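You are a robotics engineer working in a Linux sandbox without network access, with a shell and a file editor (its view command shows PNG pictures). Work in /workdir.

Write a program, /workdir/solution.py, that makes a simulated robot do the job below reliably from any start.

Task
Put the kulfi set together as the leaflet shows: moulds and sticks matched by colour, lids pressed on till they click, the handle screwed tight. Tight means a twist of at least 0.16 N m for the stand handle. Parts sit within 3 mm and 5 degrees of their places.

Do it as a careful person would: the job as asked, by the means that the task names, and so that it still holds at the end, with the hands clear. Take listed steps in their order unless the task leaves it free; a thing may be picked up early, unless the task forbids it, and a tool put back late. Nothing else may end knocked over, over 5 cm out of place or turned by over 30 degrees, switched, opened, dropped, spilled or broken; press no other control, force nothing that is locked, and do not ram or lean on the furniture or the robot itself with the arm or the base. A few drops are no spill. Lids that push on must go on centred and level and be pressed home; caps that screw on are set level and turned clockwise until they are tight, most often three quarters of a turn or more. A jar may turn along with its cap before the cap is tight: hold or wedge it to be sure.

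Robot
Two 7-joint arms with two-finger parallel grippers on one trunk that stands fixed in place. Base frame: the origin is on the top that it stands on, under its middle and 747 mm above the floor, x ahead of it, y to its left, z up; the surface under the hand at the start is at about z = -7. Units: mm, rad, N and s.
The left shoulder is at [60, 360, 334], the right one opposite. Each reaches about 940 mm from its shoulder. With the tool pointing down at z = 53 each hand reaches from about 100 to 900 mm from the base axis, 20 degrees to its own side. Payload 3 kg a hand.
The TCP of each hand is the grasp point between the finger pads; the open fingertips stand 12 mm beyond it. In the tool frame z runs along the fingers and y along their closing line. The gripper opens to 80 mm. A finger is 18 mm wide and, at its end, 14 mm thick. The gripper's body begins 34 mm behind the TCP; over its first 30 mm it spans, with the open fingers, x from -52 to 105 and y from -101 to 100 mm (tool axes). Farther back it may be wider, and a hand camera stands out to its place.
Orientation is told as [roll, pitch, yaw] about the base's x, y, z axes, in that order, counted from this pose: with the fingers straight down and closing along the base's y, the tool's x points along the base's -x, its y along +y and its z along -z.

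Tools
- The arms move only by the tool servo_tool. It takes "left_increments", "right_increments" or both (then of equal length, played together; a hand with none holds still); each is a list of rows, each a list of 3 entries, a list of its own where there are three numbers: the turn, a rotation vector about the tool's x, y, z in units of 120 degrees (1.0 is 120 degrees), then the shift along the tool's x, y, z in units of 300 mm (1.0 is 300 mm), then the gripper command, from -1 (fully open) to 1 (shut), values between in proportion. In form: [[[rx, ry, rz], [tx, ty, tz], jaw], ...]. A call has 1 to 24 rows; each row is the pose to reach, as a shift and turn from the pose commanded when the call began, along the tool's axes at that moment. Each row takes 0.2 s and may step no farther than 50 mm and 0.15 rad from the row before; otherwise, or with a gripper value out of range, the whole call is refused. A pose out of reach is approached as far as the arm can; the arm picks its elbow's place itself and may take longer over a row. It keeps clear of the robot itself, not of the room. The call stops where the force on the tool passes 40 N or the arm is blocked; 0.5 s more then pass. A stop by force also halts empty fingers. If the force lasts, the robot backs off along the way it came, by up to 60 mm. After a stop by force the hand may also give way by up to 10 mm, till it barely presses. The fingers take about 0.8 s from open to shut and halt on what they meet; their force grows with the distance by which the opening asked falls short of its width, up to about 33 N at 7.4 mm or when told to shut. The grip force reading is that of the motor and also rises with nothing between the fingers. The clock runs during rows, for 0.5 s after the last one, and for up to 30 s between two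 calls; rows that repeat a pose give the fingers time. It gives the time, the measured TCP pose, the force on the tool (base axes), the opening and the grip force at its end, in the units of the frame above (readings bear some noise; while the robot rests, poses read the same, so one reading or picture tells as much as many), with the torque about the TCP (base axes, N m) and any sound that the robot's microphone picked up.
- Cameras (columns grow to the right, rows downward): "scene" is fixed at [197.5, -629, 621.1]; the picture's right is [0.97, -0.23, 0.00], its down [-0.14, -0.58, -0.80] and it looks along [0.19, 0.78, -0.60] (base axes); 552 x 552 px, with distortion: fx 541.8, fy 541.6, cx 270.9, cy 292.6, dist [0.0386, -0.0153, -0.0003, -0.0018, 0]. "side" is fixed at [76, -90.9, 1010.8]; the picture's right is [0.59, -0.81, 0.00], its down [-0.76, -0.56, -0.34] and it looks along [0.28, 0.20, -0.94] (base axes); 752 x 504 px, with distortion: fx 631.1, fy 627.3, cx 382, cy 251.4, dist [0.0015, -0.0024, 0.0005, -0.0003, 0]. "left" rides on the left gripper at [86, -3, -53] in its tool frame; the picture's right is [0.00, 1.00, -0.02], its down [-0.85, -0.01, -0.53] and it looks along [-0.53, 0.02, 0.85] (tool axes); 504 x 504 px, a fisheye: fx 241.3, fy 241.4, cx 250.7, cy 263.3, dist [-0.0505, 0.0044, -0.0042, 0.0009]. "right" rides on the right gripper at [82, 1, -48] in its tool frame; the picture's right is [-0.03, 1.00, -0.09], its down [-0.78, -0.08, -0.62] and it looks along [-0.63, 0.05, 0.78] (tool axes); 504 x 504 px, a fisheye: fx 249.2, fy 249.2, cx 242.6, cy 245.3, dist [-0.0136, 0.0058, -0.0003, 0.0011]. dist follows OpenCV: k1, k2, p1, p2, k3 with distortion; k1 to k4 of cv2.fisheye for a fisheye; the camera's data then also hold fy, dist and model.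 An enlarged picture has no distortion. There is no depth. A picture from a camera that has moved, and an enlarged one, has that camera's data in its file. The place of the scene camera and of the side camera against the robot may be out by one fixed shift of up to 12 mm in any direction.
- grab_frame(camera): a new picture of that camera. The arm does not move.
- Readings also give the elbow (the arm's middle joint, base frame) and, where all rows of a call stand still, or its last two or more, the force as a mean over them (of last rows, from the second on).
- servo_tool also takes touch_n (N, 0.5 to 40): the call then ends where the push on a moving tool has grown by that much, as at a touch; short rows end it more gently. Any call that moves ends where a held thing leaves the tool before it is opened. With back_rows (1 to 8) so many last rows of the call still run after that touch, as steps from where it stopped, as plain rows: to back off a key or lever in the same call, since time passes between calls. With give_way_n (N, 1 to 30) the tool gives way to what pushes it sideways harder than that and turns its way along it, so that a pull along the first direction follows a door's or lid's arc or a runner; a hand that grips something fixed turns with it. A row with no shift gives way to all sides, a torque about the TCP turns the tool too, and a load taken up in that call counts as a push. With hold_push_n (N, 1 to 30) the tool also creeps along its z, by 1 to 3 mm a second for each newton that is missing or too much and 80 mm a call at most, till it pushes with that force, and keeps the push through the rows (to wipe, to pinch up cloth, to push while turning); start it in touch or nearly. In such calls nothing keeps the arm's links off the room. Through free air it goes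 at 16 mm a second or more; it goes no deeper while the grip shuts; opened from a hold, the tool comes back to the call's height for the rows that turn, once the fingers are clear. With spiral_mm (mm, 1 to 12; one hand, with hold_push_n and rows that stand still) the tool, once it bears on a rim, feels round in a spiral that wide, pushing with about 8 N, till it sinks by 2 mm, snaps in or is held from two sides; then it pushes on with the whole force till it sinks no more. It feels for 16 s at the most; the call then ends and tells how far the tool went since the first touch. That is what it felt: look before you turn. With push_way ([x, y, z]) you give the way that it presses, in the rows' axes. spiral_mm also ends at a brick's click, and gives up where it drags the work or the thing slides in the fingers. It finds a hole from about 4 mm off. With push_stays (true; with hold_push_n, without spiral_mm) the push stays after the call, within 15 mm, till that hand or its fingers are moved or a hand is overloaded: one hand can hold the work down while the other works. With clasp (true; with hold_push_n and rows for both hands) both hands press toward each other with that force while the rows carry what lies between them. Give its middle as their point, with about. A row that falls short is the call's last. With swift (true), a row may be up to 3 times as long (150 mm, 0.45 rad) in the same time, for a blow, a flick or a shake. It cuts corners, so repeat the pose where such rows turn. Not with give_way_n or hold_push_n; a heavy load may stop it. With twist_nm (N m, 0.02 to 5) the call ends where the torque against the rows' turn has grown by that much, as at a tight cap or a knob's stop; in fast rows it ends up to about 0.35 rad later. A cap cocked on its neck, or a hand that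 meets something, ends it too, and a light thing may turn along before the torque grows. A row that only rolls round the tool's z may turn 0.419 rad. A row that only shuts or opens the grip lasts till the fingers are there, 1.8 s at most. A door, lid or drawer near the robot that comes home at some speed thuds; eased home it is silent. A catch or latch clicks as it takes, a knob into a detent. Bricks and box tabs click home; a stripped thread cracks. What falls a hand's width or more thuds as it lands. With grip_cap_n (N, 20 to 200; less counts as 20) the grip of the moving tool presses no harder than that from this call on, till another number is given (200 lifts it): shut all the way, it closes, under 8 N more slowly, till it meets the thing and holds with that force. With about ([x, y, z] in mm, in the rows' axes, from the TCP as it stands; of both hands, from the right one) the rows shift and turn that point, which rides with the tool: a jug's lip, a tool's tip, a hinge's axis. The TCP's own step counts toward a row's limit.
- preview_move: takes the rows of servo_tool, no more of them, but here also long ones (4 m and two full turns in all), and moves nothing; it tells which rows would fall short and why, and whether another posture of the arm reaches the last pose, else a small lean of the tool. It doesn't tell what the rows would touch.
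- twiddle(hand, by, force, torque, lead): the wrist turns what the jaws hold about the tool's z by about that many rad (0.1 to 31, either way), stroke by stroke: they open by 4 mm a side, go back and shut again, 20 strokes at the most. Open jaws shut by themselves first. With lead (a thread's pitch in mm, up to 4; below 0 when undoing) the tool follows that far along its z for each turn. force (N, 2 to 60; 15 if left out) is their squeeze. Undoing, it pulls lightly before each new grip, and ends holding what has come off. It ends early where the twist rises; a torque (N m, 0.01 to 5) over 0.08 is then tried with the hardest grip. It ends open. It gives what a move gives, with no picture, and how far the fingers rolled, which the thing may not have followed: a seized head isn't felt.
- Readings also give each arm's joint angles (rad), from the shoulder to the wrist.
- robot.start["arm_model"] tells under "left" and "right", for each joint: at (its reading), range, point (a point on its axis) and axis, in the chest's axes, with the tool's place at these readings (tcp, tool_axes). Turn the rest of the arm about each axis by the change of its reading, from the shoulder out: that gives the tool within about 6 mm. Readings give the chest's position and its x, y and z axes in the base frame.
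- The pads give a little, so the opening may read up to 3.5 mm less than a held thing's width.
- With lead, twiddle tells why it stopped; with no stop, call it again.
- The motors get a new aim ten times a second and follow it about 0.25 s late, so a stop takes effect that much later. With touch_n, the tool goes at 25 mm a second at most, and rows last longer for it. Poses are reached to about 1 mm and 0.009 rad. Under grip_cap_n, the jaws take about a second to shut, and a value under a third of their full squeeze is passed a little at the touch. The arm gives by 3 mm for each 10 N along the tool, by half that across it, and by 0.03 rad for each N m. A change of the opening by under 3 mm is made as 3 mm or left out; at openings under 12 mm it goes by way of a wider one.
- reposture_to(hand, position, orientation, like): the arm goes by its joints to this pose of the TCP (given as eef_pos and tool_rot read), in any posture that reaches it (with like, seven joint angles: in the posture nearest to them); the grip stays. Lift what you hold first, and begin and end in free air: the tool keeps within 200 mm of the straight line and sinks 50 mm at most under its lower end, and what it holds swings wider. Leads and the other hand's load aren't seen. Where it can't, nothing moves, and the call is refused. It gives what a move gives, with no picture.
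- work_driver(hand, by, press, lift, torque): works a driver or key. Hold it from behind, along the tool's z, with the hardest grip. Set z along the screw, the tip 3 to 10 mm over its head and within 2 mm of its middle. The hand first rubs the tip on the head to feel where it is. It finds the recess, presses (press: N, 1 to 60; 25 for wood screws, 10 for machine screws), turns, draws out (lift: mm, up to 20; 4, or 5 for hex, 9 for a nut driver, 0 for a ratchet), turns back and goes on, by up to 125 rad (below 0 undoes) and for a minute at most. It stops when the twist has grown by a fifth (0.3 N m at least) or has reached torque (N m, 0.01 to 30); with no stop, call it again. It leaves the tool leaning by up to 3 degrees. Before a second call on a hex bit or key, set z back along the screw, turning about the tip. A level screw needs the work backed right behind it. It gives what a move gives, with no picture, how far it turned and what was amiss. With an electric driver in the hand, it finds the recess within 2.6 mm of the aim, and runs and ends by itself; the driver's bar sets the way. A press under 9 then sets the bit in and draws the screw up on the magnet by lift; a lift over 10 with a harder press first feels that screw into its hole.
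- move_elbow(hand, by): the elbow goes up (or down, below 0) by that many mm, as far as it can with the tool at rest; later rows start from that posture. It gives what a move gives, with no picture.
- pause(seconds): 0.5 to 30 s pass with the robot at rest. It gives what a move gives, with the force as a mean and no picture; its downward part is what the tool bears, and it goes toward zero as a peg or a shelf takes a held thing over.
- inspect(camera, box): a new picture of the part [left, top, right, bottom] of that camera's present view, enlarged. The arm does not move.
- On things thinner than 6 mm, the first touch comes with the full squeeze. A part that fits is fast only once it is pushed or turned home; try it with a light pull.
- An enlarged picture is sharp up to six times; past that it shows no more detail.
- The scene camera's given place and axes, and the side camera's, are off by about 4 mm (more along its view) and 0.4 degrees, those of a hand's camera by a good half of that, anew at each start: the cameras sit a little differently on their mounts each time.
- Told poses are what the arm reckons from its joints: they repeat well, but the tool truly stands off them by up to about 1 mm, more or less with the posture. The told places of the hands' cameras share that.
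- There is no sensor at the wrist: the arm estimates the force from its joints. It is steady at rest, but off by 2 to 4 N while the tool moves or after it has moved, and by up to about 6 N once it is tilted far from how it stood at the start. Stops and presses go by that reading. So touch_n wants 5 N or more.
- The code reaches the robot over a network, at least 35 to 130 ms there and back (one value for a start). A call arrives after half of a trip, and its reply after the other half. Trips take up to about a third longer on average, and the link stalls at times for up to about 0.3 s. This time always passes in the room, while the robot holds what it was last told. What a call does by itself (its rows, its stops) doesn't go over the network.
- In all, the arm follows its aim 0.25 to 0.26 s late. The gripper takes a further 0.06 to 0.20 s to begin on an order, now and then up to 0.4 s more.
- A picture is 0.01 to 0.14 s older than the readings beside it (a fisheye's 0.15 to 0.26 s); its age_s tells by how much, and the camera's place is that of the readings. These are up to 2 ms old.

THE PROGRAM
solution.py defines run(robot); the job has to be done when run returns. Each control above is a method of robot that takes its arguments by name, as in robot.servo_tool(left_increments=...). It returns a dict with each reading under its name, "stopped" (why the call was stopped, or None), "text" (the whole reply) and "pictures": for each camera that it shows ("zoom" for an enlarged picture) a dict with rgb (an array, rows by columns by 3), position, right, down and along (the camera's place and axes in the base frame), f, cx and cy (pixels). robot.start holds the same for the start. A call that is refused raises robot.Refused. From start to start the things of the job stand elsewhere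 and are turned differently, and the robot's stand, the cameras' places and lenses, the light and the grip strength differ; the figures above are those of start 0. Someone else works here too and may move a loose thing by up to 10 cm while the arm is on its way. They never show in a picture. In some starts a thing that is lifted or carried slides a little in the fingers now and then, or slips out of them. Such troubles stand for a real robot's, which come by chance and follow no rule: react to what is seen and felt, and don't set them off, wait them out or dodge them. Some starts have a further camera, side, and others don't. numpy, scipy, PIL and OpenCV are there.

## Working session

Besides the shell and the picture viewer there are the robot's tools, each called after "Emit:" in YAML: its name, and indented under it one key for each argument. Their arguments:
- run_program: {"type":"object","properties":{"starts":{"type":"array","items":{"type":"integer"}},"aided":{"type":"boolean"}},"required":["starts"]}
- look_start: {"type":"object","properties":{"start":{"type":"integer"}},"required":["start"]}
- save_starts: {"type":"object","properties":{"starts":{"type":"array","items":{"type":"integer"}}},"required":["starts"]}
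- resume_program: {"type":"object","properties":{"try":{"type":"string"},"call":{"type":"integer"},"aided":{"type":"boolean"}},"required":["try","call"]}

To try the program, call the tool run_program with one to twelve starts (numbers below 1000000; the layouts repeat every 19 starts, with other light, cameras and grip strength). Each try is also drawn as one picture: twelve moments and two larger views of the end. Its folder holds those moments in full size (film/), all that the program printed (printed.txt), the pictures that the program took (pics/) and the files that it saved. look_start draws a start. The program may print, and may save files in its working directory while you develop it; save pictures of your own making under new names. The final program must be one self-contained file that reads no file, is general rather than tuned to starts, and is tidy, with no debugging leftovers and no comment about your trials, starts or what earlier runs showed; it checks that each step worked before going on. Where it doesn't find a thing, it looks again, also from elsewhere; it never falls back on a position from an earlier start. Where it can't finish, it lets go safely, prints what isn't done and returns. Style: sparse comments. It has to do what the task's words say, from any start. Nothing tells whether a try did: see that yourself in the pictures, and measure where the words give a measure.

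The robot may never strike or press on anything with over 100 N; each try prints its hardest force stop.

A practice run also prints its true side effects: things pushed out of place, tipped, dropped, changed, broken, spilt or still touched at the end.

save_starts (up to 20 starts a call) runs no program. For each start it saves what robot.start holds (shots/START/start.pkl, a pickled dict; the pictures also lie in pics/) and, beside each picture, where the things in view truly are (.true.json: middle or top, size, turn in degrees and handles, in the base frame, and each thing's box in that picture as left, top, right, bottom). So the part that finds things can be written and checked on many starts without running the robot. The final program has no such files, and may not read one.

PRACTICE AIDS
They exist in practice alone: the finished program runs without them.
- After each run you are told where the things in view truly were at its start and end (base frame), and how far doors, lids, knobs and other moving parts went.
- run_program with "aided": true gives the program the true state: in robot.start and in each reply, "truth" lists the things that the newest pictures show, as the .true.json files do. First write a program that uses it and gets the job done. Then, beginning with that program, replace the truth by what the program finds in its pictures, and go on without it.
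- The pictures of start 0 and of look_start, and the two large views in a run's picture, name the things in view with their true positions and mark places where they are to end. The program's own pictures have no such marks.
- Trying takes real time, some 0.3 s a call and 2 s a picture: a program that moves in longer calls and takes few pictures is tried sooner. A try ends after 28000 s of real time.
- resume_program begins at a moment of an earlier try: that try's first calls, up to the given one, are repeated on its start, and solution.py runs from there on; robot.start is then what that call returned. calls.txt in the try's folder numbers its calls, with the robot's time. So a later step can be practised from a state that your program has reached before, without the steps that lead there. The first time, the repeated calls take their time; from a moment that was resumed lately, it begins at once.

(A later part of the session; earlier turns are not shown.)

Emit:
run_program:
  starts: [184,185,186,188,189,190,191,192,193,194]
  aided: true

```text
start 184: the program ran to its end; ended at 1604 s after 949 calls; force stops 0; side effects: none; picture: runs/045_start184/film.png
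truly, at the start (base frame, mm): kulfi stand middle [313.0, 197.0, 39.0], turned -79.0 degrees; yellow kulfi mould middle [312.0, 465.0, 42.0], turned 65.0 degrees; yellow kulfi stick middle [459.0, -6.0, 60.0], turned -84.0 degrees; green kulfi mould middle [232.0, 471.0, 42.0], turned 11.0 degrees; green kulfi stick middle [468.0, -99.0, 60.0], turned -84.0 degrees; pink kulfi mould middle [214.0, 390.0, 42.0], turned -171.0 degrees; pink kulfi stick middle [454.0, 41.0, 60.0], turned -84.0 degrees; yellow kulfi mould middle [303.0, 389.0, 42.0], turned -49.0 degrees; yellow kulfi stick middle [472.0, -146.0, 60.0], turned -84.0 degrees; green kulfi mould middle [217.0, 572.0, 42.0], turned -19.0 degrees; green kulfi stick middle [477.0, -192.0, 60.0], turned -84.0 degrees; pink kulfi mould middle [284.0, 564.0, 42.0], turned 116.0 degrees; pink kulfi stick middle [463.0, -52.0, 60.0], turned -84.0 degrees; stand handle middle [411.0, 466.0, 48.0], turned 132.0 degrees; mould lid middle [379.0, -76.0, 7.0], turned 51.0 degrees; mould lid middle [252.0, 16.0, 7.0], turned -73.0 degrees
truly, at the end (base frame, mm): kulfi stand middle [336.0, 179.0, 39.0], turned -63.0 degrees; yellow kulfi mould middle [366.0, 118.0, 47.0], turned 76.0 degrees; yellow kulfi stick middle [306.0, 239.0, 82.0], turned 38.0 degrees; green kulfi mould middle [267.0, 184.0, 47.0], turned -130.0 degrees; green kulfi stick middle [403.0, 177.0, 82.0], turned -105.0 degrees; pink kulfi mould middle [373.0, 236.0, 47.0], turned -88.0 degrees; pink kulfi stick middle [299.0, 123.0, 82.0], turned -143.0 degrees; yellow kulfi mould middle [306.0, 240.0, 47.0], turned 45.0 degrees; yellow kulfi stick middle [367.0, 117.0, 82.0], turned -45.0 degrees; green kulfi mould middle [403.0, 176.0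, 47.0], turned -116.0 degrees; green kulfi stick middle [267.0, 184.0, 82.0], turned 38.0 degrees; pink kulfi mould middle [299.0, 122.0, 47.0], turned 3.0 degrees; pink kulfi stick middle [373.0, 237.0, 82.0], turned -45.0 degrees; stand handle middle [336.0, 179.0, 124.0], turned -33.0 degrees; mould lid middle [267.0, 184.0, 92.0], turned 174.0 degrees; mould lid middle [306.0, 240.0, 92.0], turned -54.0 degrees
The kulfi set is assembled.
calls 949 time 1603.6

start 185: the program ran to its end; ended at 1596 s after 944 calls; force stops 0; side effects: none; picture: runs/045_start185/film.png
truly, at the start (base frame, mm): kulfi stand middle [305.0, 163.0, 38.0], turned -81.0 degrees; yellow kulfi mould middle [360.0, 347.0, 41.0], turned -11.0 degrees; yellow kulfi stick middle [439.0, -12.0, 56.0], turned -79.0 degrees; green kulfi mould middle [301.0, 520.0, 41.0], turned 154.0 degrees; green kulfi stick middle [453.0, -93.0, 56.0], turned -79.0 degrees; pink kulfi mould middle [267.0, 353.0, 41.0], turned 146.0 degrees; pink kulfi stick middle [430.0, 28.0, 56.0], turned -79.0 degrees; yellow kulfi mould middle [264.0, 428.0, 41.0], turned 137.0 degrees; yellow kulfi stick middle [461.0, -132.0, 56.0], turned -79.0 degrees; green kulfi mould middle [396.0, 510.0, 41.0], turned 99.0 degrees; green kulfi stick middle [467.0, -173.0, 56.0], turned -79.0 degrees; pink kulfi mould middle [368.0, 432.0, 41.0], turned 157.0 degrees; pink kulfi stick middle [445.0, -53.0, 56.0], turned -79.0 degrees; stand handle middle [455.0, 367.0, 46.0], turned -133.0 degrees; mould lid middle [366.0, -86.0, 9.0], turned -90.0 degrees; mould lid middle [263.0, -38.0, 9.0], turned -95.0 degrees
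truly, at the end (base frame, mm): kulfi stand middle [303.0, 164.0, 38.0], turned -89.0 degrees; yellow kulfi mould middle [303.0, 104.0, 44.0], turned -58.0 degrees; yellow kulfi stick middle [303.0, 104.0, 75.0], turned -95.0 degrees; green kulfi mould middle [252.0, 193.0, 44.0], turned 102.0 degrees; green kulfi stick middle [252.0, 194.0, 75.0], turned -21.0 degrees; pink kulfi mould middle [252.0, 135.0, 44.0], turned -27.0 degrees; pink kulfi stick middle [354.0, 195.0, 75.0], turned -65.0 degrees; yellow kulfi mould middle [303.0, 224.0, 44.0], turned 123.0 degrees; yellow kulfi stick middle [304.0, 224.0, 75.0], turned -80.0 degrees; green kulfi mould middle [355.0, 135.0, 44.0], turned 115.0 degrees; green kulfi stick middle [355.0, 134.0, 75.0], turned -46.0 degrees; pink kulfi mould middle [354.0, 195.0, 44.0], turned 126.0 degrees; pink kulfi stick middle [252.0, 135.0, 75.0], turned 64.0 degrees; stand handle middle [303.0, 164.0, 112.0], turned -130.0 degrees; mould lid middle [252.0, 193.0, 84.0], turned 7.0 degrees; mould lid middle [303.0, 224.0, 84.0], turned -86.0 degrees
The kulfi set is assembled.
calls 944 time 1595.7

start 186: the program ran to its end; ended at 1360 s after 834 calls; force stops 0; side effects: none; picture: runs/045_start186/film.png
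truly, at the start (base frame, mm): kulfi stand middle [353.0, 187.0, 43.0], turned -178.0 degrees; yellow kulfi mould middle [317.0, 482.0, 46.0], turned -57.0 degrees; yellow kulfi stick middle [476.0, -3.0, 63.0], turned -81.0 degrees; green kulfi mould middle [365.0, 392.0, 46.0], turned -140.0 degrees; green kulfi stick middle [490.0, -92.0, 63.0], turned -81.0 degrees; pink kulfi mould middle [223.0, 566.0, 46.0], turned 0.0 degrees; pink kulfi stick middle [469.0, 41.0, 63.0], turned -81.0 degrees; yellow kulfi mould middle [257.0, 463.0, 46.0], turned -30.0 degrees; yellow kulfi stick middle [497.0, -136.0, 63.0], turned -81.0 degrees; green kulfi mould middle [311.0, 569.0, 46.0], turned 142.0 degrees; green kulfi stick middle [504.0, -181.0, 63.0], turned -81.0 degrees; pink kulfi mould middle [255.0, 394.0, 46.0], turned 57.0 degrees; pink kulfi stick middle [483.0, -48.0, 63.0], turned -81.0 degrees; stand handle middle [429.0, 478.0, 51.0], turned 147.0 degrees; mould lid middle [397.0, -100.0, 12.0], turned 45.0 degrees; mould lid middle [286.0, -28.0, 12.0], turned -99.0 degrees
truly, at the end (base frame, mm): kulfi stand middle [352.0, 188.0, 43.0], turned -180.0 degrees; yellow kulfi mould middle [418.0, 188.0, 50.0], turned -84.0 degrees; yellow kulfi stick middle [287.0, 188.0, 84.0], turned 71.0 degrees; green kulfi mould middle [319.0, 131.0, 50.0], turned 138.0 degrees; green kulfi stick middle [320.0, 132.0, 84.0], turned 64.0 degrees; pink kulfi mould middle [385.0, 132.0, 50.0], turned -67.0 degrees; pink kulfi stick middle [385.0, 131.0, 84.0], turned -82.0 degrees; yellow kulfi mould middle [287.0, 188.0, 50.0], turned -165.0 degrees; yellow kulfi stick middle [417.0, 188.0, 84.0], turned -19.0 degrees; green kulfi mould middle [384.0, 245.0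, 50.0], turned 114.0 degrees; green kulfi stick middle [385.0, 245.0, 84.0], turned -15.0 degrees; pink kulfi mould middle [320.0, 244.0, 50.0], turned -83.0 degrees; pink kulfi stick middle [320.0, 245.0, 84.0], turned -37.0 degrees; stand handle middle [352.0, 188.0, 124.0], turned -25.0 degrees; mould lid middle [320.0, 244.0, 94.0], turned 95.0 degrees; mould lid middle [385.0, 132.0, 94.0], turned -68.0 degrees
The kulfi set is assembled.
calls 834 time 1359.9

start 188: the program ran to its end; ended at 1578 s after 963 calls; force stops 0; side effects: none; picture: runs/045_start188/film.png
truly, at the start (base frame, mm): kulfi stand middle [304.0, -117.0, 34.0], turned 75.0 degrees; yellow kulfi mould middle [291.0, -273.0, 37.0], turned 159.0 degrees; yellow kulfi stick middle [462.0, 229.0, 53.0], turned -90.0 degrees; green kulfi mould middle [364.0, -300.0, 37.0], turned -153.0 degrees; green kulfi stick middle [463.0, 144.0, 53.0], turned -90.0 degrees; pink kulfi mould middle [257.0, -437.0, 37.0], turned 64.0 degrees; pink kulfi stick middle [461.0, 271.0, 53.0], turned -90.0 degrees; yellow kulfi mould middle [263.0, -349.0, 37.0], turned 47.0 degrees; yellow kulfi stick middle [462.0, 103.0, 53.0], turned -90.0 degrees; green kulfi mould middle [352.0, -448.0, 37.0], turned 122.0 degrees; green kulfi stick middle [462.0, 61.0, 53.0], turned -90.0 degrees; pink kulfi mould middle [349.0, -394.0, 37.0], turned 42.0 degrees; pink kulfi stick middle [463.0, 187.0, 53.0], turned -90.0 degrees; stand handle middle [425.0, -399.0, 42.0], turned 139.0 degrees; mould lid middle [409.0, 157.0, 5.0], turned -69.0 degrees; mould lid middle [280.0, 234.0, 5.0], turned 114.0 degrees
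truly, at the end (base frame, mm): kulfi stand middle [305.0, -118.0, 34.0], turned 75.0 degrees; yellow kulfi mould middle [321.0, -59.0, 41.0], turned 166.0 degrees; yellow kulfi stick middle [289.0, -177.0, 72.0], turned -113.0 degrees; green kulfi mould middle [262.0, -75.0, 41.0], turned -65.0 degrees; green kulfi stick middle [347.0, -161.0, 72.0], turned -104.0 degrees; pink kulfi mould middle [246.0, -134.0, 41.0], turned -138.0 degrees; pink kulfi stick middle [364.0, -102.0, 72.0], turned -90.0 degrees; yellow kulfi mould middle [289.0, -176.0, 41.0], turned -75.0 degrees; yellow kulfi stick middle [321.0, -59.0, 72.0], turned -30.0 degrees; green kulfi mould middle [347.0, -161.0, 41.0], turned -112.0 degrees; green kulfi stick middle [262.0, -76.0, 72.0], turned 120.0 degrees; pink kulfi mould middle [364.0, -102.0, 41.0], turned 87.0 degrees; pink kulfi stick middle [246.0, -134.0, 72.0], turned 156.0 degrees; stand handle middle [305.0, -118.0, 110.0], turned -76.0 degrees; mould lid middle [262.0, -75.0, 82.0], turned -91.0 degrees; mould lid middle [347.0, -161.0, 82.0], turned 37.0 degrees
The kulfi set is assembled.
calls 963 time 1577.6

start 189: the program ran to its end; ended at 1582 s after 922 calls; force stops 0; side effects: none; picture: runs/045_start189/film.png
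truly, at the start (base frame, mm): kulfi stand middle [340.0, 130.0, 44.0], turned -99.0 degrees; yellow kulfi mould middle [269.0, 384.0, 47.0], turned -133.0 degrees; yellow kulfi stick middle [487.0, -82.0, 64.0], turned -89.0 degrees; green kulfi mould middle [302.0, 476.0, 47.0], turned -79.0 degrees; green kulfi stick middle [490.0, -173.0, 64.0], turned -89.0 degrees; pink kulfi mould middle [294.0, 319.0, 47.0], turned 90.0 degrees; pink kulfi stick middle [486.0, -34.0, 64.0], turned -89.0 degrees; yellow kulfi mould middle [370.0, 467.0, 47.0], turned -12.0 degrees; yellow kulfi stick middle [491.0, -220.0, 64.0], turned -89.0 degrees; green kulfi mould middle [360.0, 324.0, 47.0], turned 142.0 degrees; green kulfi stick middle [491.0, -268.0, 64.0], turned -89.0 degrees; pink kulfi mould middle [377.0, 382.0, 47.0], turned 105.0 degrees; pink kulfi stick middle [488.0, -128.0, 64.0], turned -89.0 degrees; stand handle middle [467.0, 346.0, 52.0], turned -154.0 degrees; mould lid middle [401.0, -164.0, 12.0], turned -129.0 degrees; mould lid middle [274.0, -73.0, 12.0], turned 164.0 degrees
truly, at the end (base frame, mm): kulfi stand middle [339.0, 130.0, 44.0], turned -99.0 degrees; yellow kulfi mould middle [350.0, 196.0, 51.0], turned -132.0 degrees; yellow kulfi stick middle [328.0, 63.0, 86.0], turned -125.0 degrees; green kulfi mould middle [391.0, 88.0, 51.0], turned 153.0 degrees; green kulfi stick middle [391.0, 89.0, 86.0], turned -4.0 degrees; pink kulfi mould middle [276.0, 107.0, 51.0], turned 9.0 degrees; pink kulfi stick middle [276.0, 108.0, 86.0], turned 174.0 degrees; yellow kulfi mould middle [328.0, 64.0, 51.0], turned -90.0 degrees; yellow kulfi stick middle [350.0, 196.0, 86.0], turned -68.0 degrees; green kulfi mould middle [287.0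, 174.0, 51.0], turned 7.0 degrees; green kulfi stick middle [288.0, 173.0, 86.0], turned -101.0 degrees; pink kulfi mould middle [403.0, 155.0, 51.0], turned 45.0 degrees; pink kulfi stick middle [403.0, 154.0, 86.0], turned -75.0 degrees; stand handle middle [339.0, 130.0, 127.0], turned -77.0 degrees; mould lid middle [350.0, 196.0, 96.0], turned -96.0 degrees; mould lid middle [391.0, 88.0, 96.0], turned -137.0 degrees
The kulfi set is assembled.
calls 922 time 1582.1

start 190: the program ran to its end; ended at 1474 s after 867 calls; force stops 0; side effects: none; picture: runs/045_start190/film.png
truly, at the start (base frame, mm): kulfi stand middle [300.0, 173.0, 35.0], turned -106.0 degrees; yellow kulfi mould middle [272.0, 309.0, 38.0], turned -29.0 degrees; yellow kulfi stick middle [455.0, -49.0, 53.0], turned -94.0 degrees; green kulfi mould middle [385.0, 516.0, 38.0], turned 75.0 degrees; green kulfi stick middle [451.0, -135.0, 53.0], turned -94.0 degrees; pink kulfi mould middle [252.0, 530.0, 38.0], turned -145.0 degrees; pink kulfi stick middle [459.0, -8.0, 53.0], turned -94.0 degrees; yellow kulfi mould middle [263.0, 432.0, 38.0], turned -12.0 degrees; yellow kulfi stick middle [448.0, -175.0, 53.0], turned -94.0 degrees; green kulfi mould middle [361.0, 348.0, 38.0], turned -81.0 degrees; green kulfi stick middle [445.0, -219.0, 53.0], turned -94.0 degrees; pink kulfi mould middle [412.0, 418.0, 38.0], turned 82.0 degrees; pink kulfi stick middle [454.0, -91.0, 53.0], turned -94.0 degrees; stand handle middle [465.0, 389.0, 43.0], turned 29.0 degrees; mould lid middle [347.0, -88.0, 5.0], turned -54.0 degrees; mould lid middle [260.0, -33.0, 5.0], turned -8.0 degrees
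truly, at the end (base frame, mm): kulfi stand middle [299.0, 173.0, 35.0], turned -106.0 degrees; yellow kulfi mould middle [281.0, 115.0, 41.0], turned -128.0 degrees; yellow kulfi stick middle [318.0, 233.0, 73.0], turned -86.0 degrees; green kulfi mould middle [341.0, 129.0, 41.0], turned -38.0 degrees; green kulfi stick middle [341.0, 129.0, 73.0], turned -68.0 degrees; pink kulfi mould middle [239.0, 160.0, 41.0], turned 73.0 degrees; pink kulfi stick middle [361.0, 188.0, 73.0], turned -92.0 degrees; yellow kulfi mould middle [318.0, 232.0, 41.0], turned -19.0 degrees; yellow kulfi stick middle [282.0, 115.0, 73.0], turned 110.0 degrees; green kulfi mould middle [257.0, 219.0, 41.0], turned 135.0 degrees; green kulfi stick middle [258.0, 219.0, 73.0], turned -36.0 degrees; pink kulfi mould middle [360.0, 187.0, 41.0], turned 44.0 degrees; pink kulfi stick middle [239.0, 160.0, 73.0], turned 30.0 degrees; stand handle middle [299.0, 173.0, 111.0], turned -153.0 degrees; mould lid middle [257.0, 219.0, 82.0], turned 13.0 degrees; mould lid middle [360.0, 187.0, 82.0], turned -25.0 degrees
The kulfi set is assembled.
calls 867 time 1473.8

start 191: the program ran to its end; ended at 1672 s after 1011 calls; force stops 0; side effects: none; picture: runs/045_start191/film.png
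truly, at the start (base frame, mm): kulfi stand middle [282.0, 198.0, 41.0], turned 96.0 degrees; yellow kulfi mould middle [253.0, 457.0, 45.0], turned -45.0 degrees; yellow kulfi stick middle [462.0, -22.0, 62.0], turned -89.0 degrees; green kulfi mould middle [343.0, 555.0, 45.0], turned 39.0 degrees; green kulfi stick middle [461.0, -114.0, 62.0], turned -89.0 degrees; pink kulfi mould middle [375.0, 441.0, 45.0], turned 137.0 degrees; pink kulfi stick middle [459.0, 24.0, 62.0], turned -89.0 degrees; yellow kulfi mould middle [341.0, 364.0, 45.0], turned -132.0 degrees; yellow kulfi stick middle [464.0, -159.0, 62.0], turned -89.0 degrees; green kulfi mould middle [283.0, 379.0, 45.0], turned 61.0 degrees; green kulfi stick middle [466.0, -208.0, 62.0], turned -89.0 degrees; pink kulfi mould middle [284.0, 546.0, 45.0], turned 127.0 degrees; pink kulfi stick middle [461.0, -69.0, 62.0], turned -89.0 degrees; stand handle middle [465.0, 431.0, 50.0], turned -21.0 degrees; mould lid middle [383.0, -102.0, 9.0], turned -92.0 degrees; mould lid middle [268.0, -6.0, 9.0], turned 84.0 degrees
truly, at the end (base frame, mm): kulfi stand middle [282.0, 199.0, 41.0], turned 96.0 degrees; yellow kulfi mould middle [275.0, 265.0, 49.0], turned -54.0 degrees; yellow kulfi stick middle [287.0, 131.0, 83.0], turned -85.0 degrees; green kulfi mould middle [343.0, 171.0, 49.0], turned 17.0 degrees; green kulfi stick middle [343.0, 171.0, 83.0], turned -66.0 degrees; pink kulfi mould middle [338.0, 238.0, 49.0], turned 93.0 degrees; pink kulfi stick middle [227.0, 158.0, 83.0], turned -89.0 degrees; yellow kulfi mould middle [287.0, 131.0, 49.0], turned 123.0 degrees; yellow kulfi stick middle [275.0, 266.0, 83.0], turned -8.0 degrees; green kulfi mould middle [221.0, 227.0, 49.0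], turned 38.0 degrees; green kulfi stick middle [221.0, 227.0, 83.0], turned 8.0 degrees; pink kulfi mould middle [227.0, 158.0, 49.0], turned -29.0 degrees; pink kulfi stick middle [338.0, 237.0, 83.0], turned -67.0 degrees; stand handle middle [282.0, 199.0, 125.0], turned 120.0 degrees; mould lid middle [343.0, 171.0, 94.0], turned -106.0 degrees; mould lid middle [338.0, 238.0, 94.0], turned 93.0 degrees
The kulfi set is assembled.
calls 1011 time 1672.1

start 192: the program ran to its end; ended at 1515 s after 909 calls; force stops 0; side effects: none; picture: runs/045_start192/film.png
truly, at the start (base frame, mm): kulfi stand middle [389.0, 212.0, 46.0], turned -69.0 degrees; yellow kulfi mould middle [406.0, 463.0, 48.0], turned -60.0 degrees; yellow kulfi stick middle [446.0, -23.0, 66.0], turned -89.0 degrees; green kulfi mould middle [310.0, 484.0, 48.0], turned -74.0 degrees; green kulfi stick middle [448.0, -117.0, 66.0], turned -89.0 degrees; pink kulfi mould middle [277.0, 568.0, 48.0], turned -70.0 degrees; pink kulfi stick middle [445.0, 24.0, 66.0], turned -89.0 degrees; yellow kulfi mould middle [315.0, 391.0, 48.0], turned -79.0 degrees; yellow kulfi stick middle [449.0, -165.0, 66.0], turned -89.0 degrees; green kulfi mould middle [378.0, 579.0, 48.0], turned -92.0 degrees; green kulfi stick middle [450.0, -212.0, 66.0], turned -89.0 degrees; pink kulfi mould middle [380.0, 376.0, 48.0], turned -131.0 degrees; pink kulfi stick middle [447.0, -70.0, 66.0], turned -89.0 degrees; stand handle middle [485.0, 441.0, 54.0], turned -81.0 degrees; mould lid middle [326.0, -91.0, 13.0], turned -115.0 degrees; mould lid middle [235.0, -7.0, 13.0], turned 151.0 degrees
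truly, at the end (base frame, mm): kulfi stand middle [389.0, 212.0, 46.0], turned -69.0 degrees; yellow kulfi mould middle [413.0, 148.0, 53.0], turned -106.0 degrees; yellow kulfi stick middle [413.0, 147.0, 88.0], turned -83.0 degrees; green kulfi mould middle [322.0, 224.0, 53.0], turned 136.0 degrees; green kulfi stick middle [457.0, 201.0, 88.0], turned -113.0 degrees; pink kulfi mould middle [432.0, 265.0, 53.0], turned -79.0 degrees; pink kulfi stick middle [347.0, 159.0, 88.0], turned -30.0 degrees; yellow kulfi mould middle [364.0, 276.0, 53.0], turned -28.0 degrees; yellow kulfi stick middle [364.0, 277.0, 88.0], turned -53.0 degrees; green kulfi mould middle [456.0, 201.0, 53.0], turned -100.0 degrees; green kulfi stick middle [322.0, 225.0, 88.0], turned 33.0 degrees; pink kulfi mould middle [346.0, 160.0, 53.0], turned 41.0 degrees; pink kulfi stick middle [433.0, 264.0, 88.0], turned -22.0 degrees; stand handle middle [389.0, 212.0, 130.0], turned 59.0 degrees; mould lid middle [322.0, 224.0, 99.0], turned -25.0 degrees; mould lid middle [456.0, 201.0, 99.0], turned 174.0 degrees
The kulfi set is assembled.
calls 909 time 1514.9

start 193: the program ran to its end; ended at 1358 s after 810 calls; force stops 0; side effects: none; picture: runs/045_start193/film.png
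truly, at the start (base frame, mm): kulfi stand middle [322.0, 139.0, 33.0], turned -73.0 degrees; yellow kulfi mould middle [290.0, 348.0, 36.0], turned -11.0 degrees; yellow kulfi stick middle [444.0, -68.0, 51.0], turned -90.0 degrees; green kulfi mould middle [366.0, 334.0, 36.0], turned 129.0 degrees; green kulfi stick middle [442.0, -151.0, 51.0], turned -90.0 degrees; pink kulfi mould middle [401.0, 451.0, 36.0], turned -125.0 degrees; pink kulfi stick middle [443.0, -28.0, 51.0], turned -90.0 degrees; yellow kulfi mould middle [344.0, 528.0, 36.0], turned -57.0 degrees; yellow kulfi stick middle [443.0, -191.0, 51.0], turned -90.0 degrees; green kulfi mould middle [331.0, 396.0, 36.0], turned 33.0 degrees; green kulfi stick middle [444.0, -234.0, 51.0], turned -90.0 degrees; pink kulfi mould middle [408.0, 524.0, 36.0], turned 121.0 degrees; pink kulfi stick middle [443.0, -108.0, 51.0], turned -90.0 degrees; stand handle middle [477.0, 383.0, 41.0], turned 0.0 degrees; mould lid middle [346.0, -111.0, 4.0], turned -14.0 degrees; mould lid middle [274.0, -25.0, 4.0], turned -118.0 degrees
truly, at the end (base frame, mm): kulfi stand middle [322.0, 139.0, 33.0], turned -73.0 degrees; yellow kulfi mould middle [305.0, 196.0, 40.0], turned 19.0 degrees; yellow kulfi stick middle [340.0, 81.0, 70.0], turned -74.0 degrees; green kulfi mould middle [381.0, 124.0, 40.0], turned 166.0 degrees; green kulfi stick middle [381.0, 124.0, 70.0], turned -84.0 degrees; pink kulfi mould middle [364.0, 183.0, 40.0], turned -156.0 degrees; pink kulfi stick middle [364.0, 182.0, 70.0], turned -70.0 degrees; yellow kulfi mould middle [340.0, 81.0, 40.0], turned -117.0 degrees; yellow kulfi stick middle [306.0, 196.0, 70.0], turned -65.0 degrees; green kulfi mould middle [263.0,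 153.0, 40.0], turned -96.0 degrees; green kulfi stick middle [264.0, 154.0, 70.0], turned 30.0 degrees; pink kulfi mould middle [281.0, 94.0, 40.0], turned -83.0 degrees; pink kulfi stick middle [281.0, 94.0, 70.0], turned -146.0 degrees; stand handle middle [322.0, 139.0, 108.0], turned -109.0 degrees; mould lid middle [364.0, 183.0, 80.0], turned 38.0 degrees; mould lid middle [305.0, 196.0, 80.0], turned -103.0 degrees
The kulfi set is assembled.
calls 810 time 1358.0

start 194: the program ran to its end; ended at 1544 s after 892 calls; force stops 0; side effects: none; picture: runs/045_start194/film.png
truly, at the start (base frame, mm): kulfi stand middle [344.0, 177.0, 33.0], turned -78.0 degrees; yellow kulfi mould middle [350.0, 485.0, 36.0], turned -142.0 degrees; yellow kulfi stick middle [427.0, -8.0, 53.0], turned -85.0 degrees; green kulfi mould middle [299.0, 455.0, 36.0], turned 88.0 degrees; green kulfi stick middle [435.0, -94.0, 53.0], turned -85.0 degrees; pink kulfi mould middle [402.0, 546.0, 36.0], turned -86.0 degrees; pink kulfi stick middle [423.0, 34.0, 53.0], turned -85.0 degrees; yellow kulfi mould middle [352.0, 385.0, 36.0], turned -94.0 degrees; yellow kulfi stick middle [440.0, -137.0, 53.0], turned -85.0 degrees; green kulfi mould middle [295.0, 380.0, 36.0], turned 94.0 degrees; green kulfi stick middle [444.0, -180.0, 53.0], turned -85.0 degrees; pink kulfi mould middle [303.0, 543.0, 36.0], turned 140.0 degrees; pink kulfi stick middle [431.0, -51.0, 53.0], turned -85.0 degrees; stand handle middle [461.0, 432.0, 41.0], turned 49.0 degrees; mould lid middle [334.0, -58.0, 4.0], turned -169.0 degrees; mould lid middle [246.0, -3.0, 4.0], turned 179.0 degrees
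truly, at the end (base frame, mm): kulfi stand middle [345.0, 180.0, 33.0], turned -83.0 degrees; yellow kulfi mould middle [353.0, 118.0, 40.0], turned 174.0 degrees; yellow kulfi stick middle [336.0, 242.0, 72.0], turned -68.0 degrees; green kulfi mould middle [403.0, 156.0, 40.0], turned -40.0 degrees; green kulfi stick middle [402.0, 157.0, 72.0], turned -85.0 degrees; pink kulfi mould middle [394.0, 218.0, 40.0], turned -115.0 degrees; pink kulfi stick middle [394.0, 217.0, 72.0], turned -75.0 degrees; yellow kulfi mould middle [336.0, 242.0, 40.0], turned -79.0 degrees; yellow kulfi stick middle [354.0, 118.0, 72.0], turned -145.0 degrees; green kulfi mould middle [287.0, 204.0, 40.0], turned -41.0 degrees; green kulfi stick middle [288.0, 204.0, 72.0], turned 23.0 degrees; pink kulfi mould middle [296.0, 141.0, 40.0], turned 37.0 degrees; pink kulfi stick middle [296.0, 142.0, 72.0], turned 65.0 degrees; stand handle middle [345.0, 180.0, 111.0], turned 97.0 degrees; mould lid middle [394.0, 218.0, 82.0], turned -132.0 degrees; mould lid middle [336.0, 242.0, 82.0], turned -108.0 degrees
The kulfi set is assembled.
calls 892 time 1543.9
```

```bash
cd /workdir && cat dev/ev.sh; for s in 184 185 186 188 189 190 191 192 193 194; do echo "== $s"; dev/ev.sh runs/045_start$s | cut -c1-220; done
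```

```text
#!/bin/bash
# ev.sh run [from to]: compact event list
awk -v a=${2:-0} -v b=${3:-99999} '{n=substr($1,2)+0} n>=a && n<=b' $1/log.txt | grep -E "PLAN|TROUBLE|DROP|STAGE|BOOK|!!|NUDGE|PASS|Error|File" | grep -v "reposture_to\|snap\|fingers rolled\|slipped out\|left the tool\|^.*servo_tool  \['heard: thud'\]$" | sed -E 's/^\[([0-9]+) [0-9]+s\] */\1 /; s/ q \[.*//; s/ cpu.*//; s/ w[0-9.]+ / /; s/ az1.00//; s/ home .*/ home/; s/ +/ /g; s/\.[0-9]?([] ])/\1/g; s/(pink|yellow|green|white|blue) (mould|lid|stick|handle)/\1-\2/; s/hand out of reach, approached as far as the arm can: row[0-9, ]*//; s/!! servo_tool//; s/ err.*//' | cut -c1-${W:-110} | awk '{k=$0; sub(/^[0-9]+ /,"",k); if(k!=p && k!=pp) print; pp=p; p=k}'
== 184
130 PLAN blue-handle [408 464 -2] left lean0 cost4.0/0.0
151 STAGE blue-handle [298 -29 -4]
160 PLAN blue-handle [298 -30 -3] right lean0 cost0.0/0.0
193  ["right (row 1: the arm would meet the robot's body; short by 5 mm and 0 rad)", [-0.295, -0.4, -0.517, 2.
194 TROUBLE the right arm fell short
257 BOOK blue-handle loose [-0 1 5] tilt0
257 PLAN blue-handle [335 179 77] right lean0 cost0.0/0.0
278 BOOK blue-handle home
278 PLAN pink-mould [282 563 -2] left lean12 cost0.5/0.2
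315 BOOK pink-mould home
315 PLAN green-mould [216 571 -2] left lean24 cost0.9/0.4
350 BOOK green-mould home
350 PLAN yellow-mould [302 388 -5 ] left lean36 cost2.0/0.7
384 BOOK yellow-mould home
384 PLAN yellow-mould [311 463 -4] left lean36 cost3.8/0.7
420 PLAN pink-mould [213 387 -2] left lean48 cost4.8/1.3
453 BOOK pink-mould home
453 PLAN green-mould [232 470 -2] left lean36 cost5.8/0.7
487 BOOK green-mould home
487 PLAN white-lid [269 -87 -2] left lean0 cost0.4/0.0
522 BOOK white-lid home
522 PLAN white-lid [250 13 -2] right lean0 cost0.4/0.0
562 PLAN white-lid [ 237 -195 -2] left lean0 cost0.4/0.0
602 PLAN white-lid [ 386 -170 -2] right lean0 cost0.5/0.0
642 PLAN white-lid [378 -79 -2] right lean0 cost0.6/0.0
678 PLAN white-lid [354 4 -2] left lean0 cost2.0/1.2
718 PLAN yellow-stick [ 470 -145 -2] left lean0 cost0.1/0.0
751 BOOK yellow-stick home
751 PLAN green-stick [466 -99 -2] right lean0 cost0.1/0.1
790 BOOK green-stick home
790 PLAN pink-stick [460 -52 -2] right lean0 cost0.1/0.0
823 BOOK pink-stick home
823 PLAN green-stick [ 477 -194 -5] right lean0 cost0.6/0.1
866 BOOK green-stick home
866 PLAN pink-stick [451 40 -2] left lean0 cost0.9/0.6
905 BOOK pink-stick home
905 PLAN yellow-stick [456 -5 -2] right lean0 cost0.2/0.0
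945 BOOK yellow-stick home
== 185
130 PLAN blue-handle [454 365 1] left lean0 cost1.2/0.0
163 BOOK blue-handle home
163 PLAN yellow-mould [360 346 1] left lean12 cost0.8/0.2
201 BOOK yellow-mould home
201 PLAN pink-mould [367 430 1] left lean12 cost0.8/0.2
235 BOOK pink-mould home
235 PLAN pink-mould [266 351 1] right lean36 cost2.6/1.7
259  ['right (row 1: the arm would meet the other arm; short by 6 mm and 0.105 rad)', [-0.12, -0.407, -0.548, 
260 TROUBLE the right arm fell short
316 BOOK pink-mould home
316 PLAN green-mould [396 508 1] left lean24 cost3.4/0.4
353 BOOK green-mould home
353 PLAN yellow-mould [264 428 1] left lean36 cost5.8/0.6
385 BOOK yellow-mould home
385 PLAN green-mould [301 519 1] left lean12 cost9.3/0.4
406 STAGE green-mould [194 50 -0]
415 PLAN green-mould [193 50 -4] right lean0 cost4.6/0.0
453 BOOK green-mould home
453 PLAN white-lid [265 -36 1] right lean0 cost0.4/0.0
488 BOOK white-lid home
488 PLAN white-lid [335 -27 1] right lean0 cost0.4/0.0
523 PLAN white-lid [ 277 -127 1] left lean0 cost0.4/0.0
566 PLAN white-lid [ 346 -155 1] left lean0 cost0.5/0.1
601 PLAN white-lid [365 -87 1] right lean0 cost0.6/0.0
641 PLAN white-lid [ 274 -216 1] left lean0 cost7.4/0.8
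669 STAGE white-lid [202 62 -0]
678 PLAN white-lid [202 62 -3] right lean0 cost2.1/0.0
719 BOOK white-lid home
719 PLAN yellow-stick [439 -12 1] left lean0 cost0.0/0.0
758 BOOK yellow-stick home
758 PLAN pink-stick [428 26 1] right lean0 cost0.0/0.0
797 BOOK pink-stick home
797 PLAN green-stick [ 467 -174 -0] left lean0 cost0.2/0.2
836 BOOK green-stick home
836 PLAN yellow-stick [ 461 -135 -0 ] right lean0 cost0.2/0.2
873 BOOK yellow-stick home
873 PLAN green-stick [455 -93 -0] right lean0 cost0.3/0.2
906 BOOK green-stick home
906 PLAN pink-stick [445 -54 1] right lean0 cost0.3/0.0
940 BOOK pink-stick home
== 186
127 PLAN blue-handle [426 477 3] left lean0 cost0.1/0.0
159 BOOK blue-handle home
159 PLAN green-mould [364 391 3] left lean12 cost0.5/0.2
193 BOOK green-mould home
193 PLAN green-mould [309 568 1] left lean12 cost0.5/0.3
228 PLAN pink-mould [222 566 3] left lean24 cost0.9/0.4
263 BOOK pink-mould home
263 PLAN yellow-mould [315 482 3] left lean-12 cost3.8/1.1
298 BOOK yellow-mould home
298 PLAN pink-mould [254 393 3] right lean-24 cost3.8/1.6
342 BOOK pink-mould home
342 PLAN yellow-mould [256 462 3] left lean36 cost3.8/0.6
381 BOOK yellow-mould home
381 PLAN white-lid [283 -29 3] left lean0 cost0.4/0.0
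416 BOOK white-lid home
416 PLAN white-lid [ 397 -101 3] right lean0 cost0.5/0.0
459 PLAN white-lid [ 403 -170 3] right lean0 cost0.5/0.0
494 PLAN white-lid [ 294 -104 3] right lean0 cost0.6/0.1
528 PLAN white-lid [ 270 -214 3] left lean0 cost1.2/0.6
568 PLAN white-lid [377 21 3] right lean0 cost1.5/0.9
608 PLAN yellow-stick [ 496 -136 3] left lean0 cost0.1/0.1
647 BOOK yellow-stick home
647 PLAN green-stick [ 504 -181 3] right lean0 cost0.1/0.0
685 BOOK green-stick home
685 PLAN green-stick [490 -92 2] right lean0 cost0.5/0.1
719 PLAN pink-stick [469 41 3] left lean0 cost0.8/0.7
758 BOOK pink-stick home
758 PLAN pink-stick [482 -48 3] right lean0 cost0.8/0.8
796 PLAN yellow-stick [475 -3 3] right lean0 cost0.3/0.1
830 BOOK yellow-stick home
== 188
129 PLAN blue-handle [ 423 -398 -2] right lean0 cost0.1/0.0
164 BOOK blue-handle home
164 PLAN green-mould [ 363 -301 -2] right lean12 cost0.5/0.2
199 BOOK green-mould home
199 PLAN yellow-mould [ 289 -274 -2] right lean24 cost1.0/0.5
234 BOOK yellow-mould home
234 PLAN pink-mould [ 348 -395 -2] right lean24 cost1.1/0.6
270 BOOK pink-mould home
270 PLAN yellow-mould [ 262 -350 -2] left lean-24 cost1.8/0.8
313 BOOK yellow-mould home
313 PLAN pink-mould [ 256 -438 -2] right lean36 cost3.8/0.6
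352 BOOK pink-mould home
352 PLAN green-mould [ 351 -449 -3] right lean36 cost3.8/0.7
392 BOOK green-mould home
392 PLAN white-lid [253 65 -2] right lean0 cost0.4/0.0
403 TROUBLE the white-lid is not where it was
462 BOOK white-lid loose [-27 142 -76] tilt0 
462 PLAN white-lid [292 82 -3] right lean0 cost0.4/0.0
499 BOOK white-lid home
499 PLAN white-lid [357 85 -2] left lean0 cost0.5/0.0
538 PLAN white-lid [252 160 -2] right lean0 cost1.4/1.0
582 PLAN white-lid [278 232 -2] left lean24 cost5.6/0.5
608 STAGE white-lid [316 143 -4]
617 PLAN white-lid [316 143 -3] left lean0 cost0.7/0.2
652 BOOK white-lid home
652 PLAN white-lid [334 260 -2] left lean12 cost6.0/0.9
674 STAGE white-lid [316 143 -4]
683 PLAN white-lid [316 143 -3] left lean0 cost0.8/0.2
718 BOOK white-lid home
718 PLAN white-lid [408 156 -2] left lean0 cost9.1/8.4
753 PLAN yellow-stick [459 227 -2] left lean0 cost0.1/0.1
788 BOOK yellow-stick home
788 PLAN pink-stick [459 270 -2] left lean0 cost0.1/0.0
822 BOOK pink-stick home
822 PLAN green-stick [461 143 -2] left lean0 cost0.1/0.1
857 BOOK green-stick home
857 PLAN pink-stick [459 182 -2] left lean0 cost0.2/0.0
891 BOOK pink-stick home
891 PLAN green-stick [461 59 -2] left lean0 cost0.4/0.1
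925 BOOK green-stick home
925 PLAN yellow-stick [459 103 -2] left lean12 cost0.6/0.2
959 BOOK yellow-stick home
== 189
125 PLAN blue-handle [465 345 2] left lean0 cost0.0/0.0
158 BOOK blue-handle home
158 PLAN yellow-mould [369 465 2] left lean12 cost0.4/0.2
190 BOOK yellow-mould home
190 PLAN pink-mould [376 381 2] left lean12 cost0.5/0.3
226 BOOK pink-mould home
226 PLAN green-mould [359 322 2] right lean-12 cost1.4/1.0
266 BOOK green-mould home
266 PLAN pink-mould [294 317 2] right lean-12 cost1.9/0.4
303 BOOK pink-mould home
303 PLAN green-mould [301 475 2] left lean24 cost3.4/0.4
341 BOOK green-mould home
341 PLAN yellow-mould [268 383 2] left lean36 cost3.8/0.6
375 BOOK yellow-mould home
375 PLAN white-lid [377 -75 2] right lean0 cost0.4/0.0
414 BOOK white-lid home
414 PLAN white-lid [ 400 -167 2] right lean0 cost0.4/0.0
449 PLAN white-lid [ 288 -150 2] left lean0 cost0.5/0.0
490 PLAN white-lid [271 -75 2] left lean0 cost0.5/0.0
525 PLAN white-lid [ 395 -251 2] right lean0 cost0.6/0.1
610 BOOK white-lid loose [ 0 -0 1] tilt0 
610 PLAN white-lid [286 171 88] right lean0 cost3.1/2.4
632 BOOK white-lid home
632 PLAN white-lid [ 296 -253 2] right lean24 cost5.5/0.5
654 STAGE white-lid [294 -56 0]
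663 PLAN white-lid [294 -56 3] right lean0 cost0.7/0.0
699 BOOK white-lid home
699 PLAN green-stick [ 489 -175 2] left lean0 cost0.3/0.2
738 BOOK green-stick home
738 PLAN pink-stick [ 488 -128 2] right lean0 cost0.5/0.0
775 BOOK pink-stick home
775 PLAN yellow-stick [ 488 -218 2] right lean12 cost0.5/0.2
809 BOOK yellow-stick home
809 PLAN yellow-stick [486 -81 2] left lean0 cost0.5/0.5
847 PLAN pink-stick [483 -34 2] left lean0 cost0.6/0.0
880 BOOK pink-stick home
880 PLAN green-stick [ 491 -268 1] right lean0 cost1.6/0.0
918 BOOK green-stick home
== 190
127 PLAN blue-handle [462 388 -3] left lean0 cost4.0/0.0
148 STAGE blue-handle [294 -76 -5]
157 PLAN blue-handle [294 -76 -4] right lean0 cost0.0/0.0
196 BOOK blue-handle home
196 PLAN pink-mould [411 417 -3] left lean12 cost0.8/0.2
232 BOOK pink-mould home
232 PLAN green-mould [384 516 -3] left lean12 cost0.5/0.2
265 BOOK green-mould home
265 PLAN yellow-mould [271 309 -3] right lean-12 cost1.1/0.4
305 BOOK yellow-mould home
305 PLAN green-mould [359 348 -3] right lean12 cost1.3/1.0
340 BOOK green-mould home
340 PLAN yellow-mould [262 432 -3] left lean36 cost5.8/0.6
377 BOOK yellow-mould home
377 PLAN pink-mould [251 530 -3] left lean24 cost5.5/0.4
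412 BOOK pink-mould home
412 PLAN white-lid [258 -33 -3] right lean0 cost0.5/0.0
452 BOOK white-lid home
452 PLAN white-lid [ 254 -114 -3] left lean0 cost0.5/0.0
493 PLAN white-lid [341 -29 -3] right lean0 cost0.7/0.2
533 PLAN white-lid [346 -90 -3] right lean0 cost0.5/0.0
568 PLAN white-lid [ 233 -185 -3] left lean0 cost0.8/0.0
609 PLAN white-lid [ 329 -199 -3] right lean0 cost1.8/1.2
649 PLAN pink-stick [456 -9 -3] right lean0 cost0.1/0.0
683 BOOK pink-stick home
683 PLAN yellow-stick [452 -49 -3] right lean0 cost0.1/0.0
716 BOOK yellow-stick home
716 PLAN green-stick [ 449 -135 -5] left lean0 cost0.1/0.1
755 BOOK green-stick home
755 PLAN green-stick [ 443 -221 -6 ] right lean0 cost0.2/0.1
793 PLAN pink-stick [450 -88 -3] right lean0 cost0.3/0.0
827 BOOK pink-stick home
827 PLAN yellow-stick [ 444 -175 -3] right lean0 cost0.4/0.0
862 BOOK yellow-stick home
== 191
131 PLAN blue-handle [463 429 0] left lean0 cost4.0/0.0
152 STAGE blue-handle [212 21 -1]
161 PLAN blue-handle [212 20 0] right lean0 cost0.0/0.0
208 BOOK blue-handle home
208 PLAN green-mould [342 554 0] left lean12 cost0.5/0.2
246 BOOK green-mould home
246 PLAN yellow-mould [339 363 0] left lean24 cost1.0/0.5
280 BOOK yellow-mould home
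280 PLAN pink-mould [374 440 0] left lean-24 cost1.7/0.8
316 BOOK pink-mould home
316 PLAN pink-mould [283 545 0] left lean36 cost3.9/0.6
350 PLAN yellow-mould [250 457 0] left lean36 cost3.8/0.6
384 BOOK yellow-mould home
384 PLAN green-mould [281 378 0] left lean36 cost10.1/0.6
405 STAGE green-mould [214 19 -1]
416 PLAN green-mould [213 18 -0] right lean0 cost4.8/0.0
453 BOOK green-mould home
453 PLAN white-lid [265 -7 0] right lean0 cost0.4/0.0
488 BOOK white-lid home
488 PLAN white-lid [ 381 -106 0] right lean0 cost0.6/0.0
523 PLAN white-lid [366 -18 0] right lean0 cost0.6/0.0
559 PLAN white-lid [ 366 -175 0] right lean0 cost0.7/0.1
638 BOOK white-lid loose [ 21 -12 9] tilt0 
638 PLAN white-lid [262 -79 0] right lean0 cost0.8/0.1
673 BOOK white-lid home
673 PLAN white-lid [247 145 94 ] right lean0 cost4.2/1.6
708 PLAN white-lid [ 261 -202 0] left lean0 cost6.3/0.1
737 STAGE white-lid [250 -13 -1]
746 PLAN white-lid [250 -13 0] right lean0 cost2.2/0.0
786 BOOK white-lid home
786 PLAN pink-stick [458 -69 0] right lean0 cost0.4/0.0
819 BOOK pink-stick home
819 PLAN green-stick [ 459 -115 0] left lean12 cost0.4/0.2
858 BOOK green-stick home
858 PLAN yellow-stick [458 -23 -0] right lean0 cost0.6/0.1
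896 BOOK yellow-stick home
896 PLAN yellow-stick [ 462 -162 -0] right lean0 cost0.7/0.2
930 PLAN green-stick [ 463 -209 -0] right lean0 cost0.7/0.0
965 BOOK green-stick home
965 PLAN pink-stick [457 21 0] left lean36 cost1.4/0.7
1007 BOOK pink-stick home
== 192
130 PLAN blue-handle [483 439 3] left lean0 cost0.0/0.0
162 BOOK blue-handle home
162 PLAN yellow-mould [406 462 3] left lean12 cost0.4/0.2
197 BOOK yellow-mould home
197 PLAN pink-mould [380 375 3] left lean12 cost0.5/0.2
272 BOOK pink-mould loose [ 16 101 -4] tilt0
272 PLAN green-mould [377 578 3] left lean12 cost0.5/0.2
308 BOOK green-mould home
308 PLAN yellow-mould [314 390 3] left lean24 cost0.9/0.4
341 BOOK yellow-mould home
341 PLAN pink-mould [380 376 2] left lean12 cost1.4/0.2
377 BOOK pink-mould home
377 PLAN pink-mould [276 568 3] left lean-12 cost4.8/0.7
414 PLAN green-mould [308 483 3] left lean36 cost6.1/0.6
449 BOOK green-mould home
449 PLAN white-lid [237 -92 3] left lean0 cost0.4/0.0
483 BOOK white-lid home
483 PLAN white-lid [325 -15 3] right lean0 cost0.5/0.0
523 PLAN white-lid [232 -8 3] left lean0 cost0.5/0.0
564 PLAN white-lid [325 -94 3] right lean0 cost0.6/0.0
604 PLAN white-lid [ 341 -187 3] left lean0 cost0.7/0.1
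645 PLAN white-lid [ 277 -206 3] left lean0 cost2.6/0.2
681 PLAN yellow-stick [444 -25 3] left lean0 cost0.0/0.0
714 BOOK yellow-stick home
714 PLAN pink-stick [446 -71 3] left lean0 cost0.1/0.0
747 BOOK pink-stick home
747 PLAN green-stick [ 446 -118 3] right lean0 cost0.1/0.0
784 BOOK green-stick home
784 PLAN pink-stick [443 21 3] left lean0 cost0.2/0.0
832 BOOK pink-stick home
832 PLAN yellow-stick [ 447 -165 3] right lean0 cost0.2/0.0
870 BOOK yellow-stick home
870 PLAN green-stick [ 449 -213 3] right lean0 cost0.2/0.0
905 BOOK green-stick home
== 193
128 PLAN blue-handle [476 382 -3] left lean0 cost0.1/0.0
161 BOOK blue-handle home
161 PLAN yellow-mould [343 528 -3] left lean12 cost0.4/0.2
195 BOOK yellow-mould home
195 PLAN green-mould [366 332 -3] left lean12 cost0.5/0.2
228 BOOK green-mould home
228 PLAN pink-mould [407 523 -3] left lean12 cost1.4/0.2
261 BOOK pink-mould home
261 PLAN pink-mould [400 450 -3] left lean-12 cost1.6/0.5
298 PLAN green-mould [330 395 -3] left lean36 cost5.8/0.6
333 BOOK green-mould home
333 PLAN yellow-mould [289 347 -3] left lean36 cost5.8/0.6
367 BOOK yellow-mould home
367 PLAN white-lid [271 -25 -3] right lean0 cost0.4/0.0
407 BOOK white-lid home
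407 PLAN white-lid [ 345 -112 -3] right lean0 cost0.5/0.1
442 PLAN white-lid [343 -32 -3] right lean0 cost0.9/0.4
478 PLAN white-lid [ 278 -116 -3] right lean0 cost1.2/0.5
514 PLAN white-lid [ 349 -235 -3] right lean0 cost1.8/1.1
551 PLAN white-lid [ 238 -216 -3] left lean0 cost1.9/0.7
592 PLAN green-stick [ 440 -151 -3] left lean0 cost0.0/0.0
625 BOOK green-stick home
625 PLAN yellow-stick [443 -69 -3] left lean0 cost0.0/0.0
658 BOOK yellow-stick home
658 PLAN pink-stick [441 -29 -3] right lean0 cost0.0/0.0
697 BOOK pink-stick home
697 PLAN yellow-stick [ 442 -190 -3] right lean0 cost0.1/0.1
730 BOOK yellow-stick home
730 PLAN pink-stick [ 441 -107 -3] left lean0 cost0.2/0.0
768 BOOK pink-stick home
768 PLAN green-stick [ 443 -235 -3] right lean0 cost0.2/0.0
806 BOOK green-stick home
== 194
127 PLAN blue-handle [459 431 -4] left lean0 cost0.2/0.0
160 BOOK blue-handle home
160 PLAN pink-mould [402 545 -4] left lean12 cost0.5/0.2
194 BOOK pink-mould home
194 PLAN yellow-mould [349 485 -4] left lean12 cost0.8/0.2
226 BOOK yellow-mould home
226 PLAN pink-mould [302 542 -4] left lean36 cost3.8/0.6
263 BOOK pink-mould home
263 PLAN yellow-mould [352 386 -4] left lean36 cost3.8/0.6
296 BOOK yellow-mould home
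296 PLAN green-mould [299 455 -4] left lean36 cost3.8/0.6
334 BOOK green-mould home
334 PLAN green-mould [295 380 -4] left lean36 cost5.0/0.6
371 PLAN white-lid [243 -1 -4] right lean0 cost0.4/0.0
387 TROUBLE the white-lid is not where it was
445 BOOK white-lid loose [ -76 -114 -78] tilt0
445 PLAN white-lid [238 -69 -4] left lean0 cost0.5/0.0
485 BOOK white-lid home
485 PLAN white-lid [334 -60 -4] right lean0 cost0.5/0.0
525 PLAN white-lid [276 2 -4] right lean0 cost0.6/0.0
559 PLAN white-lid [ 230 -192 -4] left lean0 cost0.6/0.0
599 PLAN white-lid [ 333 -189 -4] right lean0 cost1.4/0.7
639 PLAN white-lid [334 10 -4] right lean0 cost2.7/1.3
677 PLAN pink-stick [423 34 -4] right lean0 cost0.0/0.0
712 BOOK pink-stick home
712 PLAN yellow-stick [426 -9 -4] right lean0 cost0.0/0.0
745 BOOK yellow-stick home
745 PLAN green-stick [435 -94 -4] left lean0 cost0.1/0.0
783 BOOK green-stick home
783 PLAN yellow-stick [ 438 -136 -4] left lean0 cost0.2/0.0
816 BOOK yellow-stick home
816 PLAN green-stick [ 443 -180 -6] right lean0 cost0.2/0.0
854 BOOK green-stick home
854 PLAN pink-stick [429 -52 -4] right lean0 cost0.3/0.0
888 BOOK pink-stick home
```

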